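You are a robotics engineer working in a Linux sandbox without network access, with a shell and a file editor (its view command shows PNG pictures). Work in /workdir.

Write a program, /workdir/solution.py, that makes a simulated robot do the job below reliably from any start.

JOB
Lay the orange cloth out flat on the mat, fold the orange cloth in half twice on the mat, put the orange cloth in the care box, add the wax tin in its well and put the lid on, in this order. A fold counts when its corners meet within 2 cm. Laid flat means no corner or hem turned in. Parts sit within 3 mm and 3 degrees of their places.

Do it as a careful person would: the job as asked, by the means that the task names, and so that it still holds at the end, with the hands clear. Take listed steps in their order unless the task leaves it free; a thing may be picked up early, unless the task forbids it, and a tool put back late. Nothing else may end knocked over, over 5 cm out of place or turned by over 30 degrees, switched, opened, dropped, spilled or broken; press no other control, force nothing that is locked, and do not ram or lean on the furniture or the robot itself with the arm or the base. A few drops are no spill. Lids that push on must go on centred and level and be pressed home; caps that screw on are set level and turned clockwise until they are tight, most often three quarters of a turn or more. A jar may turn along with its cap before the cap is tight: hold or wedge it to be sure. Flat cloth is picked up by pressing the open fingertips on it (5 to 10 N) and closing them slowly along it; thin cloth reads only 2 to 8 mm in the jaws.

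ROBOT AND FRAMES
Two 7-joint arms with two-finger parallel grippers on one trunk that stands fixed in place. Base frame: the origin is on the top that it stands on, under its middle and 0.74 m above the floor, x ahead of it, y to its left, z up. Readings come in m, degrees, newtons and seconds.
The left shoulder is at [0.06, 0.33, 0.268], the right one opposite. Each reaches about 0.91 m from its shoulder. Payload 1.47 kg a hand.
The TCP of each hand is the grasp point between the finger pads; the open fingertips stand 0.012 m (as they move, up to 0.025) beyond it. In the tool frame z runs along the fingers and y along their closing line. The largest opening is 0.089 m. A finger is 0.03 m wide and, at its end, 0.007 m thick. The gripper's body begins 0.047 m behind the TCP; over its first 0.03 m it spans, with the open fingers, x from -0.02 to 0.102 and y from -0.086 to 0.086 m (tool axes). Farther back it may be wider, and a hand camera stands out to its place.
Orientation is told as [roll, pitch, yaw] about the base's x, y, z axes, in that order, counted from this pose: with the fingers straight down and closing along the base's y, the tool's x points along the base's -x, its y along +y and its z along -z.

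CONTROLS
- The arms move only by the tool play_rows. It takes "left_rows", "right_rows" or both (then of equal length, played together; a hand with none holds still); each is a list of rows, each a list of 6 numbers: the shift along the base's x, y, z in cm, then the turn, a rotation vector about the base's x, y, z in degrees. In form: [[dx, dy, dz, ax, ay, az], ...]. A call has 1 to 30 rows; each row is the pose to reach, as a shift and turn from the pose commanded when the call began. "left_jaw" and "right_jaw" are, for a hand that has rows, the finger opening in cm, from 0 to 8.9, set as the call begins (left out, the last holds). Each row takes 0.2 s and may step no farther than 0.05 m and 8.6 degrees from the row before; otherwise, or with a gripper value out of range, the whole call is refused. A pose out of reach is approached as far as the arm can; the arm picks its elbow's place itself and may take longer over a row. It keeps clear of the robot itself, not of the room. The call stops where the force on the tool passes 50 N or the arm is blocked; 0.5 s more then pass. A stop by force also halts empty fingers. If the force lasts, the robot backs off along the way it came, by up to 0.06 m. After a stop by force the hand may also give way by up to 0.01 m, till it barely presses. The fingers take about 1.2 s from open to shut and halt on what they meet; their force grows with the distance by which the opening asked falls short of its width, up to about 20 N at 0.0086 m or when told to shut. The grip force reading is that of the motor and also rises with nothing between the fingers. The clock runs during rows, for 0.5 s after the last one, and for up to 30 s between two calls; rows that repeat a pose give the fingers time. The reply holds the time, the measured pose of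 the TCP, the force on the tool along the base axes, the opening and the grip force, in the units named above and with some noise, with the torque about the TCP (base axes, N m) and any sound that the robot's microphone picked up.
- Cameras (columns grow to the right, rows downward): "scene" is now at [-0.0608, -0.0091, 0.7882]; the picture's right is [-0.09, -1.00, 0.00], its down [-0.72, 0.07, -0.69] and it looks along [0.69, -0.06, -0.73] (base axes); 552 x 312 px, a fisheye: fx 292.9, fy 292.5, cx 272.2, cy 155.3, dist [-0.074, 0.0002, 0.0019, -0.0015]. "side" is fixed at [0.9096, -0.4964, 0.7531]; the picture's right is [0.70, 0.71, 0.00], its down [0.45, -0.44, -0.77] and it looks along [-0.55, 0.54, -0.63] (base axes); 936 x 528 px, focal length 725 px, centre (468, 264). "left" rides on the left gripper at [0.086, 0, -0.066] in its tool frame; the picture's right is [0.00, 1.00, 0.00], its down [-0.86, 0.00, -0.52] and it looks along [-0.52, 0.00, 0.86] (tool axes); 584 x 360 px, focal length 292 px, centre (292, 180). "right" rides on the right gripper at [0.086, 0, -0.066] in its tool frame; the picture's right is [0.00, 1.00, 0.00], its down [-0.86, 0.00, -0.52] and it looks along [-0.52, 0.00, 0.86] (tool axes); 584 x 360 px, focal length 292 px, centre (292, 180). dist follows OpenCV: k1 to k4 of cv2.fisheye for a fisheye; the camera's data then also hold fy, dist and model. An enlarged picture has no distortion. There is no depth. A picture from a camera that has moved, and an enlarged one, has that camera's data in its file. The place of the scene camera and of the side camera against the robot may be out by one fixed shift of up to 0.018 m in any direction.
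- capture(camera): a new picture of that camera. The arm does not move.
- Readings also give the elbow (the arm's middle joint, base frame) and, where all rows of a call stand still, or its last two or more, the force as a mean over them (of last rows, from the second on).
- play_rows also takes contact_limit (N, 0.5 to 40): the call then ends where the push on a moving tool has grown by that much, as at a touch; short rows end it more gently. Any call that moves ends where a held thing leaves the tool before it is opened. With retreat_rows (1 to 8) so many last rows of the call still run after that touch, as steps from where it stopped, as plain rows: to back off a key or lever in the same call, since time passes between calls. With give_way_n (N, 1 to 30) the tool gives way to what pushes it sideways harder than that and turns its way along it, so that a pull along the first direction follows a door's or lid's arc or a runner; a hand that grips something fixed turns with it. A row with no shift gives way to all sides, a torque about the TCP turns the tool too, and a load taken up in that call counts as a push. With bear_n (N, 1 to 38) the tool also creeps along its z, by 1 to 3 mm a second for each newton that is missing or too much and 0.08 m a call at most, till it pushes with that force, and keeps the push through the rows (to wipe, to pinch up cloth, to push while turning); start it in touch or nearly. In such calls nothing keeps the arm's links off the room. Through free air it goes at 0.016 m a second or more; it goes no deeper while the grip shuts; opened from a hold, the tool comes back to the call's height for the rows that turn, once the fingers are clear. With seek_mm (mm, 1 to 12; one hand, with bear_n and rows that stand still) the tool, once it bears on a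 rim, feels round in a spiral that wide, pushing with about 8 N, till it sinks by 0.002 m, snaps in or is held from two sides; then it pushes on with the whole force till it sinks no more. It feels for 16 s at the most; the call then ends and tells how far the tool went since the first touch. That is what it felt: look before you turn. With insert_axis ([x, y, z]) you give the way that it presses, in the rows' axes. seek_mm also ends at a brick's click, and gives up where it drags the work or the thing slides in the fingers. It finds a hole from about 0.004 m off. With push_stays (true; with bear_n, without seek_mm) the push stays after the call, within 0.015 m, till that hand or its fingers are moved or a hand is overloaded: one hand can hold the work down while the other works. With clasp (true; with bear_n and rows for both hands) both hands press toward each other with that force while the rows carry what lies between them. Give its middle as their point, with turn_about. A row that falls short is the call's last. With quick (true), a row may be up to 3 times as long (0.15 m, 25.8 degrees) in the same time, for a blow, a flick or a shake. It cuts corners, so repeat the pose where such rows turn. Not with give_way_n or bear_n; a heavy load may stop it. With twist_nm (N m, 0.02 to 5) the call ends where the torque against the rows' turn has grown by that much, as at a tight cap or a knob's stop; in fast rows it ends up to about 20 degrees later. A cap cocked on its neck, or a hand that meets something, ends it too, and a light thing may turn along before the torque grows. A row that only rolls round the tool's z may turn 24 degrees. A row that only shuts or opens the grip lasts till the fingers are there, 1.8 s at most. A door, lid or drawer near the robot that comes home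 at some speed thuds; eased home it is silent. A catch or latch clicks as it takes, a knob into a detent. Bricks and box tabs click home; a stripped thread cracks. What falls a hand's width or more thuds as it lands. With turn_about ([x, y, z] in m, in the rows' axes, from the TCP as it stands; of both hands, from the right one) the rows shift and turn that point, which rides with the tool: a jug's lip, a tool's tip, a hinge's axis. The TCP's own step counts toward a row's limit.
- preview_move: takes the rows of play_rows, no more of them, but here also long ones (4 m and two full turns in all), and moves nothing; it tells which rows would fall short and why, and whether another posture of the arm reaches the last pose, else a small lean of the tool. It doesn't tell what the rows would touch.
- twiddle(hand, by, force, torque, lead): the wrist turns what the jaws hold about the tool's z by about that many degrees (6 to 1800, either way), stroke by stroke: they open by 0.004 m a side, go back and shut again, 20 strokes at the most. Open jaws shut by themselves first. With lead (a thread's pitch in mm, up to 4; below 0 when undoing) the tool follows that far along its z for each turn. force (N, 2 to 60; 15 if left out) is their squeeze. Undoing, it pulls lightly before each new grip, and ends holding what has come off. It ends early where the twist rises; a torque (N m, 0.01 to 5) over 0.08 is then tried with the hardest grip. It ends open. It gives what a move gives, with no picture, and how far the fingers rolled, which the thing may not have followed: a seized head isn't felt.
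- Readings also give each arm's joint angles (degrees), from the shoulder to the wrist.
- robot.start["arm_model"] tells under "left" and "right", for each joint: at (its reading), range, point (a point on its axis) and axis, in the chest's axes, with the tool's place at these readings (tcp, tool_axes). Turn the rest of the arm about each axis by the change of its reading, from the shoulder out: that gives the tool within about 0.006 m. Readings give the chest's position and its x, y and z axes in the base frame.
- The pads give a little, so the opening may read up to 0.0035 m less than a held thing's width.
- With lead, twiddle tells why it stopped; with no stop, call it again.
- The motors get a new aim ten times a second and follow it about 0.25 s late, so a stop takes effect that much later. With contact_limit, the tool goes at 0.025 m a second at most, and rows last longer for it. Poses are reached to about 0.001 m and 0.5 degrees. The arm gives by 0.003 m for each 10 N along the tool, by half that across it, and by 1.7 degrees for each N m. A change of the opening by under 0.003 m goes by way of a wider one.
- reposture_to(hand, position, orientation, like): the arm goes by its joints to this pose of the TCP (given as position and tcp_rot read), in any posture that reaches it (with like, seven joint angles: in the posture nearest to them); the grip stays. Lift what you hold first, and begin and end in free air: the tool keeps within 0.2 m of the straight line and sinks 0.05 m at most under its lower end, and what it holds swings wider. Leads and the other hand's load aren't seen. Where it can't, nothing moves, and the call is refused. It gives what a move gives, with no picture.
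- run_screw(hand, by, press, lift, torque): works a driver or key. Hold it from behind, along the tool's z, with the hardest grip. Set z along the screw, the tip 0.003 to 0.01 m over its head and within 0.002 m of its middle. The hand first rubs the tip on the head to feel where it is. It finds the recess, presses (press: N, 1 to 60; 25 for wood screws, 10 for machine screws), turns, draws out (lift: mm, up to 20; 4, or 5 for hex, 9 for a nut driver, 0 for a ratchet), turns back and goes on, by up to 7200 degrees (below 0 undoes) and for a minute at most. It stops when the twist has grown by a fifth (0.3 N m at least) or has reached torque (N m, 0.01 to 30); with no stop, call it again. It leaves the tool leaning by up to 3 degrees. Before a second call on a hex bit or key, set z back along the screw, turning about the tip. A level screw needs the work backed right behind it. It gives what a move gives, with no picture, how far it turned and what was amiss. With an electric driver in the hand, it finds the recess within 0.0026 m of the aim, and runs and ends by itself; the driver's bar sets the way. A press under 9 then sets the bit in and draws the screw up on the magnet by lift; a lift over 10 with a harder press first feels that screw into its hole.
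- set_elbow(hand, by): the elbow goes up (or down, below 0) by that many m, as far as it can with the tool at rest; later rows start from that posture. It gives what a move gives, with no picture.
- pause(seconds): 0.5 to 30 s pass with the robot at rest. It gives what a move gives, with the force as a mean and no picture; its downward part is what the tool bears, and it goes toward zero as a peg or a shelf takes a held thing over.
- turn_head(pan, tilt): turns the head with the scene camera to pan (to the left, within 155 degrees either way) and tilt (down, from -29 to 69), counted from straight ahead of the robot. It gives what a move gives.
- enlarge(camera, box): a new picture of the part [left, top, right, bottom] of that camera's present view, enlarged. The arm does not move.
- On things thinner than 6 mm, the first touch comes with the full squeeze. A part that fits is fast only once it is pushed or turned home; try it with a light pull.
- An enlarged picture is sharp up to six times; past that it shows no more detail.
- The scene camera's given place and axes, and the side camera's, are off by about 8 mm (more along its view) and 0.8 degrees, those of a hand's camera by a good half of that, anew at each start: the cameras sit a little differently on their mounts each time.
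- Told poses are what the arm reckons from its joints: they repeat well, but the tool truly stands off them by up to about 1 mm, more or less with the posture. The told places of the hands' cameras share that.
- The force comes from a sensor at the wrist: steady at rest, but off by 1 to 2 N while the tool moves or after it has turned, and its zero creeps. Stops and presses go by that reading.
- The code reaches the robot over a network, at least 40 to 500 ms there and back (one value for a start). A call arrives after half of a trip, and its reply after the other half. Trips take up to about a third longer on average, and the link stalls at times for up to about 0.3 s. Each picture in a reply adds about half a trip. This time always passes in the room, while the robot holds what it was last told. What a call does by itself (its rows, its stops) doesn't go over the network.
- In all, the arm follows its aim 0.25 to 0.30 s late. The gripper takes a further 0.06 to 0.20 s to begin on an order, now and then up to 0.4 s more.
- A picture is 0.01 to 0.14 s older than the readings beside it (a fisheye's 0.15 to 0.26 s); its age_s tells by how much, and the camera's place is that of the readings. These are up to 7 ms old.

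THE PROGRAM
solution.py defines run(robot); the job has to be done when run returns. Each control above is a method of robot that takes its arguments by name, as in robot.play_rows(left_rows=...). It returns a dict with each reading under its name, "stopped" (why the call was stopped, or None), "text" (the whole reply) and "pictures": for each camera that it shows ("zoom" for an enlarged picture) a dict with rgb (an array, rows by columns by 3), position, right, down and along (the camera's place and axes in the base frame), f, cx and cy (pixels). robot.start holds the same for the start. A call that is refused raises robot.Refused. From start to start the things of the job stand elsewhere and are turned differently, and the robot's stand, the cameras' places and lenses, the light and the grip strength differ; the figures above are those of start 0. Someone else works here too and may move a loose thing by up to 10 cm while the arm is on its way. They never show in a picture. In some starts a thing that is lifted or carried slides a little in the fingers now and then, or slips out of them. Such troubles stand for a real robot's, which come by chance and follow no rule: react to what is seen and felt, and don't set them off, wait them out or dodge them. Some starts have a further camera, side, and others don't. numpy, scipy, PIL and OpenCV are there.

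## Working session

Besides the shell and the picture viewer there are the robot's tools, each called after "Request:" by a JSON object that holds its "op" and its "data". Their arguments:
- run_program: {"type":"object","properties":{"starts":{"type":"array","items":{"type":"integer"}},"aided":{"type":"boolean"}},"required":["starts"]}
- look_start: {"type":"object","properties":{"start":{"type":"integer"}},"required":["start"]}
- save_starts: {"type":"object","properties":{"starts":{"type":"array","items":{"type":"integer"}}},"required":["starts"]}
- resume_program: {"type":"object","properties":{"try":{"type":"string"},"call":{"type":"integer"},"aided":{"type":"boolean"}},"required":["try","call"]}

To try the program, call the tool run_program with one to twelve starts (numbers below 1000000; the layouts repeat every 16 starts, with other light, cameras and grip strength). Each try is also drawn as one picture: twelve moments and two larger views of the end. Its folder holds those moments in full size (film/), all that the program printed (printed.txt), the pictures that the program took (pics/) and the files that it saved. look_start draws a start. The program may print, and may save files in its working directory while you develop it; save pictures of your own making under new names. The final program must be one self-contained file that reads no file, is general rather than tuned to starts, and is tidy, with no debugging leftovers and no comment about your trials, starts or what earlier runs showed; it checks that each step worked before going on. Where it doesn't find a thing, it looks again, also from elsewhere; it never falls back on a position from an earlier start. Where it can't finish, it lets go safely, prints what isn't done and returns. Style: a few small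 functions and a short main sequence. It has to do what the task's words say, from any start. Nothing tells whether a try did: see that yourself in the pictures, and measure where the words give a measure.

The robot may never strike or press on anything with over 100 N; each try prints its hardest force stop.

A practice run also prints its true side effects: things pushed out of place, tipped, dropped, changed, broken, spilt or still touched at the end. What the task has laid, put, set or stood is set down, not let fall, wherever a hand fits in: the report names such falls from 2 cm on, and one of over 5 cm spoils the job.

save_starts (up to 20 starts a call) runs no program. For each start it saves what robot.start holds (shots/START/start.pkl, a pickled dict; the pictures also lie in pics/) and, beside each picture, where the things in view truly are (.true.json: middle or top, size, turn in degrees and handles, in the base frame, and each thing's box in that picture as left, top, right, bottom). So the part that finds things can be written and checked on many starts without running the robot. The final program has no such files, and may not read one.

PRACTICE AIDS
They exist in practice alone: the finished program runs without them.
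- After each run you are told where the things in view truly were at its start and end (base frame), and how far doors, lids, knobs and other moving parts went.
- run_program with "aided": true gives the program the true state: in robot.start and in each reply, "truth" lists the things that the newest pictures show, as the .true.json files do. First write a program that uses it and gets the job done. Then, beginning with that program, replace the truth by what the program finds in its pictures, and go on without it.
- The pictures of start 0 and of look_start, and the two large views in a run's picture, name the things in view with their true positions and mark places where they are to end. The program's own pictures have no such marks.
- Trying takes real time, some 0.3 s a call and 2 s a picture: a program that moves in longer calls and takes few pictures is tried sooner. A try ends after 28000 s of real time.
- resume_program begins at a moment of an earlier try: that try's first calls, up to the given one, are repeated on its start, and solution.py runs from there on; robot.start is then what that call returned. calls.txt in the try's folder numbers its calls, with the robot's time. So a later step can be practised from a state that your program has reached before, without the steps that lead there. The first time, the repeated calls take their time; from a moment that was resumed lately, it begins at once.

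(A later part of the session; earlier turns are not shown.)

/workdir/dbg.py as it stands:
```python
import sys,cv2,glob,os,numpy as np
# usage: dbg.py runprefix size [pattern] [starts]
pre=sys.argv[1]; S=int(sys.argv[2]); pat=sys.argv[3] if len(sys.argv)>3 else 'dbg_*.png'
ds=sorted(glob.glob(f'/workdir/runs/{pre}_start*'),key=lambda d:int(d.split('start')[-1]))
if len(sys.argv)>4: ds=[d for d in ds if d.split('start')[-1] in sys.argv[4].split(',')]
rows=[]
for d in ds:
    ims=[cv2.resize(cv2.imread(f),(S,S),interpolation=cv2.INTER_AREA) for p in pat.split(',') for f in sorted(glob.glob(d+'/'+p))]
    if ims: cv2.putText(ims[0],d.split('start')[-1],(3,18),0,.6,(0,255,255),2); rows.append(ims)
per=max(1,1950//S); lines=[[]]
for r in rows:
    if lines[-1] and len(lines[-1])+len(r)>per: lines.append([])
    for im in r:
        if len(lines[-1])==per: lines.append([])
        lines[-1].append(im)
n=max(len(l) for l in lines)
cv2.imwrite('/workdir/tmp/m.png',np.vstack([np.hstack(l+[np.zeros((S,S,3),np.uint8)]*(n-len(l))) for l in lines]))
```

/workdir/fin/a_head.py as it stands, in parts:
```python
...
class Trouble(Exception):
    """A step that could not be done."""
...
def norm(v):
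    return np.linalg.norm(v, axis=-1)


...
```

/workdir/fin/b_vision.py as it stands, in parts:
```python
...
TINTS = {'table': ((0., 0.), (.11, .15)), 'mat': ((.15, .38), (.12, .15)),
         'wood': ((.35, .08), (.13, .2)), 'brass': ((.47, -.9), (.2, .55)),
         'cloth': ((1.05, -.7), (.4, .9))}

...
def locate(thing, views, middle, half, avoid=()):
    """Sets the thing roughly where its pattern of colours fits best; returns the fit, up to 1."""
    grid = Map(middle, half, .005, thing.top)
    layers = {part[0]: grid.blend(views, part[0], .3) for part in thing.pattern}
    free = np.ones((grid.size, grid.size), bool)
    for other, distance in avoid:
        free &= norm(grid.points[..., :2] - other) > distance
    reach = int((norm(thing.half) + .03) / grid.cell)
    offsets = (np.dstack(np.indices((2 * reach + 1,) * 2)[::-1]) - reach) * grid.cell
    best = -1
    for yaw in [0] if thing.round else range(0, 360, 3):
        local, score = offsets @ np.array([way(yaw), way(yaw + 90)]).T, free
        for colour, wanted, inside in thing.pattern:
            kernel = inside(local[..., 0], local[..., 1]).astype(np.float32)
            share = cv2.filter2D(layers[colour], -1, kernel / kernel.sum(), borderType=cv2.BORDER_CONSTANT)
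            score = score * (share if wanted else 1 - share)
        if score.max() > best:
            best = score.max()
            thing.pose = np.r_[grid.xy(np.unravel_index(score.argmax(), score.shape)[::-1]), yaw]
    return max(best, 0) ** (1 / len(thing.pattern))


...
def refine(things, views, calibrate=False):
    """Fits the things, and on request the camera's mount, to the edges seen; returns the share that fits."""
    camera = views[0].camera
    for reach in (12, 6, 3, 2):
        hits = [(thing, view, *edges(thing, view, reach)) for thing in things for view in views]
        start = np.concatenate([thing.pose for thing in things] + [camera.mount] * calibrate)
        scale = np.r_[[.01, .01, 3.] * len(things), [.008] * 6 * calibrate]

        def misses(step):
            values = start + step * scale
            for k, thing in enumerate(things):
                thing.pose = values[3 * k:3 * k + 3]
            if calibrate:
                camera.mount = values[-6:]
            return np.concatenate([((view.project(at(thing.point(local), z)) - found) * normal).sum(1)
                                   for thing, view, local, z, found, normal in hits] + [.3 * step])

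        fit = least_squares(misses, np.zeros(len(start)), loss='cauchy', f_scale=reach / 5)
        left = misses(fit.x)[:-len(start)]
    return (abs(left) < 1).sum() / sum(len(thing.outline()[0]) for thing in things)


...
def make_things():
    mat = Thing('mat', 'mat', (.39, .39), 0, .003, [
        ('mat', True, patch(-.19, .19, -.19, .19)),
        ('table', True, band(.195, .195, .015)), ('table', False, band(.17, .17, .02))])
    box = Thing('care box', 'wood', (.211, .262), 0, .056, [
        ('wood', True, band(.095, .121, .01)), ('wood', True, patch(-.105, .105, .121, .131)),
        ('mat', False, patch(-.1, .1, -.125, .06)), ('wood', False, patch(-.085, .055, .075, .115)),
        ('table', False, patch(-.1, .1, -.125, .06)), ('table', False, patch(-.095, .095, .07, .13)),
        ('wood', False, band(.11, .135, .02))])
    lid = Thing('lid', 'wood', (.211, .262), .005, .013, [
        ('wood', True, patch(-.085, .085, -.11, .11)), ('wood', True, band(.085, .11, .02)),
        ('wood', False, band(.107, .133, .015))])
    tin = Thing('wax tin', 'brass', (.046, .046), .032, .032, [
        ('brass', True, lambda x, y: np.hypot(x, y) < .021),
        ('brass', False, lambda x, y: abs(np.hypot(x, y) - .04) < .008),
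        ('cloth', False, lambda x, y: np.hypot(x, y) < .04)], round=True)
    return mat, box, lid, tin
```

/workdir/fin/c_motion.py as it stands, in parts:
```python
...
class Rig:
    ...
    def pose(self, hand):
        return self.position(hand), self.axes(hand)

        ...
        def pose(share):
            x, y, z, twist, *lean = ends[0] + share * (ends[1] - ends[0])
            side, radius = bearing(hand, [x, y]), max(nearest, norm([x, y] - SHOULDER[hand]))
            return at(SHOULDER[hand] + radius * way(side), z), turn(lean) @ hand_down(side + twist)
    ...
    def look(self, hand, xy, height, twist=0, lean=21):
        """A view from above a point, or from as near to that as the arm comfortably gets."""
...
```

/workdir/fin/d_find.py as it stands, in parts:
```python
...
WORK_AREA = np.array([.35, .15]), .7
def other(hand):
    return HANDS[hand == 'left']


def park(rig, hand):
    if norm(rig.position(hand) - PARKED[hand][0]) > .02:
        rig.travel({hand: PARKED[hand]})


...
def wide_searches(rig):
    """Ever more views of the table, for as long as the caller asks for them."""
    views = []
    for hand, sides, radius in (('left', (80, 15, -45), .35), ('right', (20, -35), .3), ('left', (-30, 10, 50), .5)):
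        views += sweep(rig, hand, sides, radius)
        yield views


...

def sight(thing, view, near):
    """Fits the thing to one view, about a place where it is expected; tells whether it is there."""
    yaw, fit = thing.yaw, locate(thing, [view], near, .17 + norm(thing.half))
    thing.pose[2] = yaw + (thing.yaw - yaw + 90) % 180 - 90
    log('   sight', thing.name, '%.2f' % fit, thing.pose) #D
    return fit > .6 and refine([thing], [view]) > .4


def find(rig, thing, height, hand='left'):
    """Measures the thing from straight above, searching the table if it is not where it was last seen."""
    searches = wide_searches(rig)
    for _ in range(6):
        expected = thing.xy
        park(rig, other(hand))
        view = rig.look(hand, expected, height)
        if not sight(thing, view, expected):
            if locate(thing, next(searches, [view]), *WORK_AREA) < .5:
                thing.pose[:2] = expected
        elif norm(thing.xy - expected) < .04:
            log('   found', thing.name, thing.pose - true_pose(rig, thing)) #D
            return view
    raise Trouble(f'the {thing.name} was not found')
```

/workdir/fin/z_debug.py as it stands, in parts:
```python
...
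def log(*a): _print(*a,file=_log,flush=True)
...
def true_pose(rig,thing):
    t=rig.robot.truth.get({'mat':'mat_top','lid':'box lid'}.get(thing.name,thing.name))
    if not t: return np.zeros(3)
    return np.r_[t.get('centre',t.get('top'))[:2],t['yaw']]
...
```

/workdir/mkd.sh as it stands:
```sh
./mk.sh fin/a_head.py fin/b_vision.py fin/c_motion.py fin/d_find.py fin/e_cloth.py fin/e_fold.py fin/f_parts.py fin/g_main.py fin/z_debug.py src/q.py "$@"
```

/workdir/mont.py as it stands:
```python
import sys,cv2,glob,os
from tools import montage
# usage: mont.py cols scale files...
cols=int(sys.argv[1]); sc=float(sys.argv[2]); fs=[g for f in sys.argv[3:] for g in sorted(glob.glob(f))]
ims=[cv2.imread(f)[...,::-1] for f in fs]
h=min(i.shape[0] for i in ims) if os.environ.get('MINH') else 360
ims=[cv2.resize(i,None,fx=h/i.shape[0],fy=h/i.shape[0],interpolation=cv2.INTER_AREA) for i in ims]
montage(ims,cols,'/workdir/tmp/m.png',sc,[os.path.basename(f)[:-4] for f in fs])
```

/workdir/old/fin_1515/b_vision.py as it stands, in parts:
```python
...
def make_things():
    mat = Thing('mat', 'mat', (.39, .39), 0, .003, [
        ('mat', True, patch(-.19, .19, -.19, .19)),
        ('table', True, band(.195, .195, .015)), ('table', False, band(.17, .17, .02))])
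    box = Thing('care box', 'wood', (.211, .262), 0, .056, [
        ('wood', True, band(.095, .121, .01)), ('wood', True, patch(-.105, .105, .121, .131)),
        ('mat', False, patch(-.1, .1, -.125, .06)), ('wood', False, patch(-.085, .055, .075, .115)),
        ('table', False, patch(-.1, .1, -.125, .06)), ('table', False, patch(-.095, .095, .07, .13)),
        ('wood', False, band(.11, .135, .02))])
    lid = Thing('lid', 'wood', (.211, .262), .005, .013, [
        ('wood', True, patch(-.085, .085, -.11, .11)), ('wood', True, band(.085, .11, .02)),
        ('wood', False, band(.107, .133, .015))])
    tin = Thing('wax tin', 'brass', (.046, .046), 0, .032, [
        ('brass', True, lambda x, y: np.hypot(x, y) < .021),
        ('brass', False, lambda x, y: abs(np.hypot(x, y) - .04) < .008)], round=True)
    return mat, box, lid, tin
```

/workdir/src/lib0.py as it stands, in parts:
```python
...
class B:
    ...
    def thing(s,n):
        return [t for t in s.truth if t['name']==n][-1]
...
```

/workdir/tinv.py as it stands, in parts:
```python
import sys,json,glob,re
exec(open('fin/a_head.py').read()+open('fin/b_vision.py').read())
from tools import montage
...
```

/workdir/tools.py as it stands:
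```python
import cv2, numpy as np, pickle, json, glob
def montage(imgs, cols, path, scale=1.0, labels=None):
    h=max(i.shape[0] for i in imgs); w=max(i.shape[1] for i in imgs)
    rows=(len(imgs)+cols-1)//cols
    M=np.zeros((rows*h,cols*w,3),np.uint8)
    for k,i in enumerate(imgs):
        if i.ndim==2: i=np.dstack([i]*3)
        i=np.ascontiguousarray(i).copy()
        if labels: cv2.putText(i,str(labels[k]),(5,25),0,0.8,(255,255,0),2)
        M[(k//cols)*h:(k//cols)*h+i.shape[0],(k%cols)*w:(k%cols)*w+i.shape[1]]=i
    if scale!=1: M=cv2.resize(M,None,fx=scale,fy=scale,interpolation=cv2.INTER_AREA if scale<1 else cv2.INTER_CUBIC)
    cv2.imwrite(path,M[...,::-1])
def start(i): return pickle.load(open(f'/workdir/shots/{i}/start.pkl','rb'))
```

View /workdir/tmp/m.png

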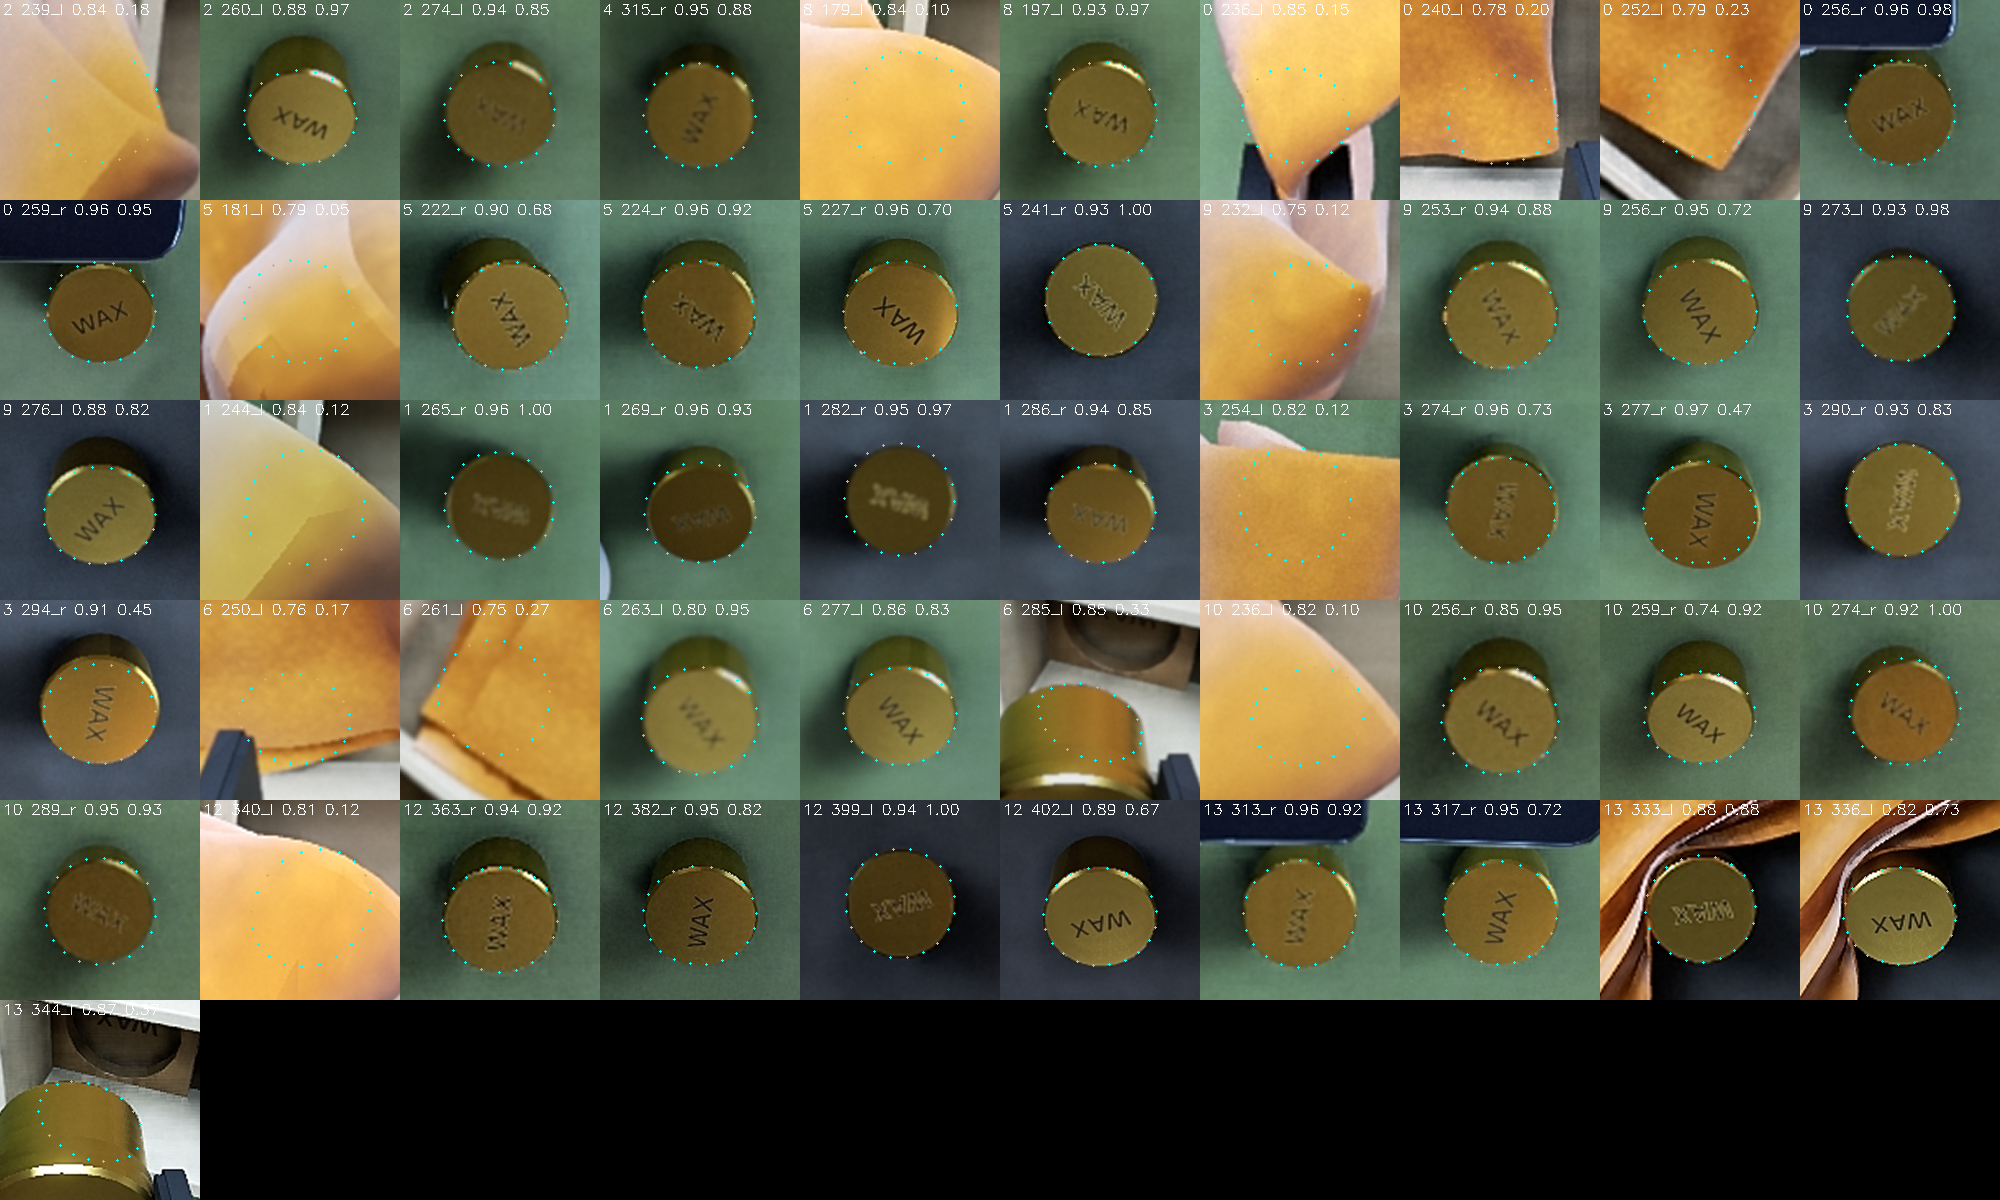

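```bash
cd /workdir && python3 - <<'E'
s=open('fin/b_vision.py').read()
s=s.replace("""'brass': ((.47, -.9), (.2, .55)),
         'cloth': ((1.05, -.7), (.4, .9))}""","""'brass': ((.5, -.9), (.22, .55))}""")
s=s.replace("""< .008),
        ('cloth', False, lambda x, y: np.hypot(x, y) < .04)], round=True)""","""< .008)], round=True)""")
s=s.replace("(abs(left) < 1).sum()","(abs(left) < 1.4).sum()")
s=s.replace("""    for other, distance in avoid:
        free &= norm(grid.points[..., :2] - other) > distance
""","""    for place in avoid:
        free &= norm(grid.points[..., :2] - place) > .05
""")
open('fin/b_vision.py','w').write(s)
s=open('fin/d_find.py').read()
i=s.index('def sight(')
s=s[:i]+'''def sight(thing, view, near):
    """Fits the thing to one view, about a place where it is expected; tells whether it is there."""
    yaw, tried = thing.yaw, []
    while len(tried) < 4 and locate(thing, [view], near, .17 + norm(thing.half), tried) > .6:
        tried.append(thing.xy)
        share = refine([thing], [view])
        log('   sight', thing.name, '%.2f' % share, thing.pose) #D
        if share > .42:
            return True
    return False


def find(rig, thing, height, hand='left'):
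    """Measures the thing from straight above, searching the table if it is not where it was last seen."""
    searches, tried = wide_searches(rig), []
    for _ in range(6):
        expected = thing.xy
        park(rig, other(hand))
        view = rig.look(hand, expected, height)
        if not sight(thing, view, expected):
            tried.append(expected)
            if locate(thing, next(searches, [view]), *WORK_AREA, tried) < .5:
                thing.pose[:2] = tried.pop(0)
        elif norm(thing.xy - expected) < .04:
            log('   found', thing.name, thing.pose - true_pose(rig, thing)) #D
            return view
    raise Trouble(f'the {thing.name} was not found')


'''
open('tmp/d_find_new.py','w').write(s)
E
grep -n -E "sight (care|lid)|found (care|lid)|TROUBLE|lid plan|^mat|true .*lid" runs/053_start12/log.txt | cut -c1-220; grep -h -E "sight care" runs/053_*/log.txt | sort | awk '{print $4}' | tr '\n' ' '
```

```text
1:mat [0.28939179513314645, 0.12967077649304493, 90.01362398151286] [-0.0025227589340910514, -0.0012736590873437682, -0.00592320889907503, -0.0009039361351778161, 0.002567745495642894, 0.0029258509863690587] [-0.26997625
115:   sight care box 0.76 [ 0.3318  0.4518 90.    ]
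116:   found care box [0.0002 0.0003 0.0221]
128:   sight care box 0.81 [ 0.406   0.4621 90.    ]
129:   sight care box 0.79 [  0.3496   0.422  180.    ]
130:   sight care box 0.82 [ 0.3268  0.4518 90.    ]
131:   found care box [0.     0.0003 0.0019]
159:   sight care box 0.81 [ 0.4058  0.4621 90.    ]
160:   sight care box 0.80 [0.3495 0.422  0.    ]
161:   sight care box 0.81 [  0.4067   0.4616 -87.    ]
162:   sight care box 0.82 [  0.3291   0.457  -90.    ]
163:   sight care box 0.81 [  0.4065   0.4618 -90.    ]
164:   sight care box 0.80 [  0.3261   0.4569 -90.    ]
165:TROUBLE put_lid 801.0 the care box was not found
166:   sight care box 0.81 [  0.4062   0.4619 -90.    ]
167:   sight care box 0.80 [0.3546 0.4221 0.    ]
168:   sight care box 0.83 [  0.3271   0.4517 -90.    ]
169:   found care box [   0.0002   -0.     -179.9858]
170:   sight lid 0.88 [ -0.0082   0.5618 159.    ]
171:   found lid [-0.001   0.0006 -0.3666]
172:   lid plan (np.float64(166.36559635895492), array([-0.0206, -0.0848,  0.    ])) (np.float64(-81.25357324001286), array([ 0.0863,  0.0133, -0.    ])) [-0.001   0.0006 -0.3666] [   0.0002   -0.     -179.9858]
0.76 0.78 0.78 0.78 0.78 0.79 0.79 0.79 0.79 0.79 0.79 0.79 0.79 0.79 0.79 0.80 0.80 0.80 0.81 0.81 0.81 0.81 0.81 0.81 0.82 0.82 0.82 0.82 0.82 0.83 0.83 0.83 0.83 0.83 0.83 0.83 0.83 0.83 0.83 0.83 0.83 0.83 0.84 0.84 0.84 0.84 0.84 0.84 0.84 0.84 0.84 0.84 0.84 0.85 0.85 0.85 0.85 0.85 0.85 0.85 0.85 0.85 0.85 0.85 0.85 0.85 0.85 0.85 0.85 0.85 0.85 0.85 0.85 0.85 0.86 0.86 0.86 0.86 0.86 0.87 0.87 0.87 0.87 0.87 0.87 0.87 0.87 0.87 0.87 0.88 0.88 0.88 0.88 0.88 0.88 0.88 0.88 
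```

```bash
cd /workdir && for s in 0 1 2 3 4 12 13; do echo == $s; grep -A2 -E "^#.*share (0.9[3-9]|1\.)" runs/053_start$s/log.txt | grep -v "^--" | paste - - - | cut -c1-290 | sed 's/   own  //; s/\t/ /g'; done
```

```text
== 0
#6 call 113 t 259 hem 0.2 share 1.011 [[0.203, 0.061, 0.004], [0.414, 0.268, 0.007], [0.621, 0.055, 0.004], [0.415, -0.143, 0.004]] 1.0 0.01    quad [0.298  0.3016 0.2888 0.2989] [0.008  0.0043 0.0004 0.0016]
#8 call 139 t 317 FLAT share 1.016 [[0.403, -0.152, 0.006], [0.614, 0.046, 0.004], [0.413, 0.266, 0.008], [0.203, 0.064, 0.006]] 1.0 0.009    quad [0.2952 0.2995 0.2946 0.3009] [0.004  0.0043 0.0012 0.0022]
== 1
#7 call 121 t 303 hem 0.2 share 0.991 [[0.199, 0.065, 0.004], [0.404, -0.139, 0.016], [0.614, 0.052, 0.004], [0.415, 0.261, 0.004]] 0.98 0.016    quad [0.2913 0.2988 0.2904 0.2963] [0.0041 0.0058 0.0018 0.0087]
#9 call 147 t 364 FLAT share 1.013 [[0.404, -0.153, 0.005], [0.199, 0.061, 0.004], [0.412, 0.266, 0.004], [0.615, 0.047, 0.004]] 1.0 0.009    quad [0.2959 0.2998 0.2924 0.3   ] [0.0037 0.0025 0.0009 0.004 ]
== 2
#6 call 104 t 242 side 0.3 share 1.009 [[0.614, 0.044, 0.004], [0.418, 0.256, 0.01], [0.199, 0.063, 0.004], [0.406, -0.152, 0.005]] 0.99 0.012    quad [0.2929 0.3011 0.2926 0.3006] [0.0033 0.0018 0.0034 0.0081]
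#9 call 142 t 327 FLAT share 1.017 [[0.409, 0.265, 0.008], [0.617, 0.057, 0.004], [0.412, -0.15, 0.004], [0.205, 0.059, 0.01]] 0.99 0.01    quad [0.2937 0.3005 0.2959 0.2999] [0.0019 0.0032 0.0028 0.004 ]
== 3
#7 call 117 t 292 side 0.2 share 1.000 [[0.611, 0.043, 0.013], [0.402, -0.148, 0.004], [0.196, 0.067, 0.004], [0.418, 0.257, 0.004]] 0.99 0.013    quad [0.2937 0.3006 0.2888 0.2981] [0.003  0.0035 0.0033 0.0081]
#10 call 156 t 387 FLAT share 1.011 [[0.41, 0.268, 0.004], [0.206, 0.055, 0.011], [0.413, -0.148, 0.008], [0.616, 0.053, 0.009]] 0.99 0.011    quad [0.2971 0.2983 0.29   0.3024] [0.007  0.0008 0.0021 0.0049]
== 4
#9 call 148 t 358 side 0.3 share 0.994 [[0.471, 0.009, 0.015], [0.48, 0.292, 0.004], [0.182, 0.299, 0.004], [0.186, 0.012, 0.02]] 0.99 0.02    quad [0.2946 0.2977 0.2871 0.2979] [0.0082 0.0007 0.0043 0.0027]
#13 call 202 t 491 side 0.1 share 1.008 [[0.454, -0.026, 0.006], [0.486, 0.265, 0.004], [0.191, 0.3, 0.005], [0.163, 0.013, 0.017]] 1.0 0.017    quad [0.2915 0.3001 0.2948 0.2987] [0.0038 0.0013 0.0042 0.0012]
== 12
#11 call 188 t 443 side 0.1 share 0.999 [[0.499, -0.022, 0.001], [0.475, 0.262, 0.004], [0.181, 0.242, 0.011], [0.204, -0.048, 0.005]] 1.0 0.012    quad [0.2973 0.2971 0.2988 0.2878] [0.0053 0.0051 0.003  0.0015]
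#14 call 231 t 547 FLAT share 1.016 [[0.182, -0.044, 0.015], [0.175, 0.245, 0.004], [0.473, 0.257, 0.004], [0.476, -0.038, 0.004]] 1.0 0.015    quad [0.2972 0.2948 0.2995 0.2981] [0.0038 0.0015 0.0033 0.0029]
== 13
#9 call 149 t 380 hem 0.4 share 0.951 [[0.491, 0.275, 0.004], [0.459, 0.003, 0.015], [0.172, 0.013, 0.004], [0.198, 0.289, 0.004]] 0.96 0.019    quad [0.2816 0.2907 0.2888 0.2904] [0.0015 0.0109 0.0041 0.0042]
#12 call 189 t 483 hem 0.2 share 0.943 [[0.496, 0.286, 0.003], [0.47, 0.012, 0.017], [0.184, 0.012, 0.004], [0.198, 0.282, 0.007]] 0.96 0.022    quad [0.2792 0.2927 0.2901 0.2905] [0.0037 0.0098 0.0064 0.0057]
#15 call 229 t 590 side 0.3 share 0.952 [[0.491, 0.281, 0.004], [0.47, 0.0, 0.012], [0.178, 0.012, 0.005], [0.197, 0.284, 0.006]] 0.96 0.019    quad [0.2815 0.2944 0.2905 0.2876] [0.0038 0.0059 0.0054 0.0046]
```

```bash
cd /workdir && python3 dbg.py 053 215 'dbg_*.png' 4,13,12; ls runs/053_start12/pics | tail -40 | grep png | tr '\n' ' '
```

```text
409_left.png 412_left.png 413_zoom.png 415_left.png 425_left.png 428_left.png 430_left.png 432_left.png 434_left.png 436_left.png 438_left.png 443_left.png 446_left.png 448_left.png 450_left.png 456_left.png 459_left.png 462_left.png 463_zoom.png 473_left.png 
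```

View /workdir/tmp/m.png

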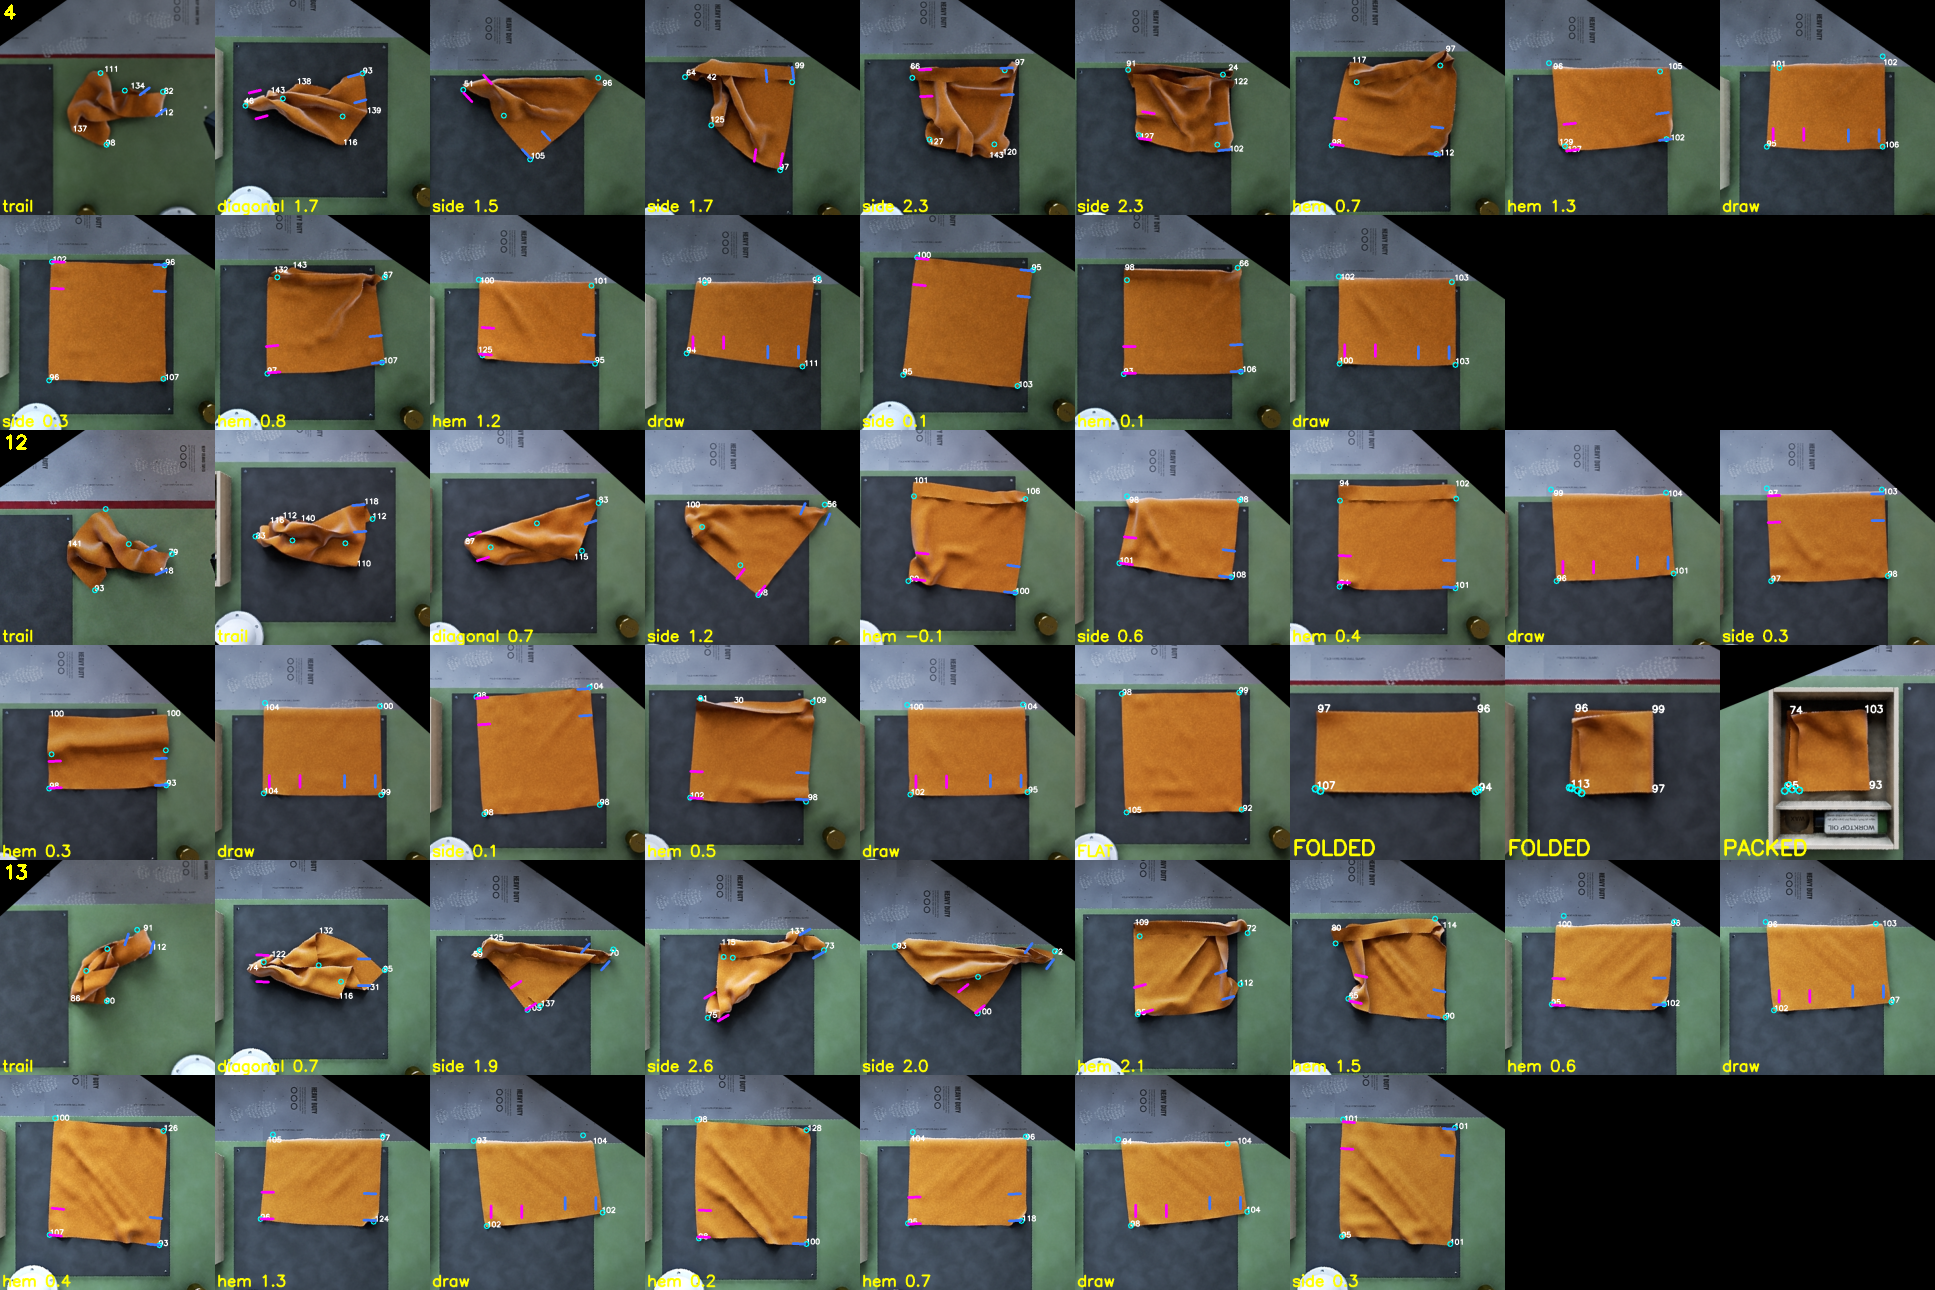

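```bash
cd /workdir && python3 mont.py 3 1 runs/053_start12/pics/{425,428,448,450}_left.png runs/053_start12/pics/473_left.png
```

```text
(no output)
```

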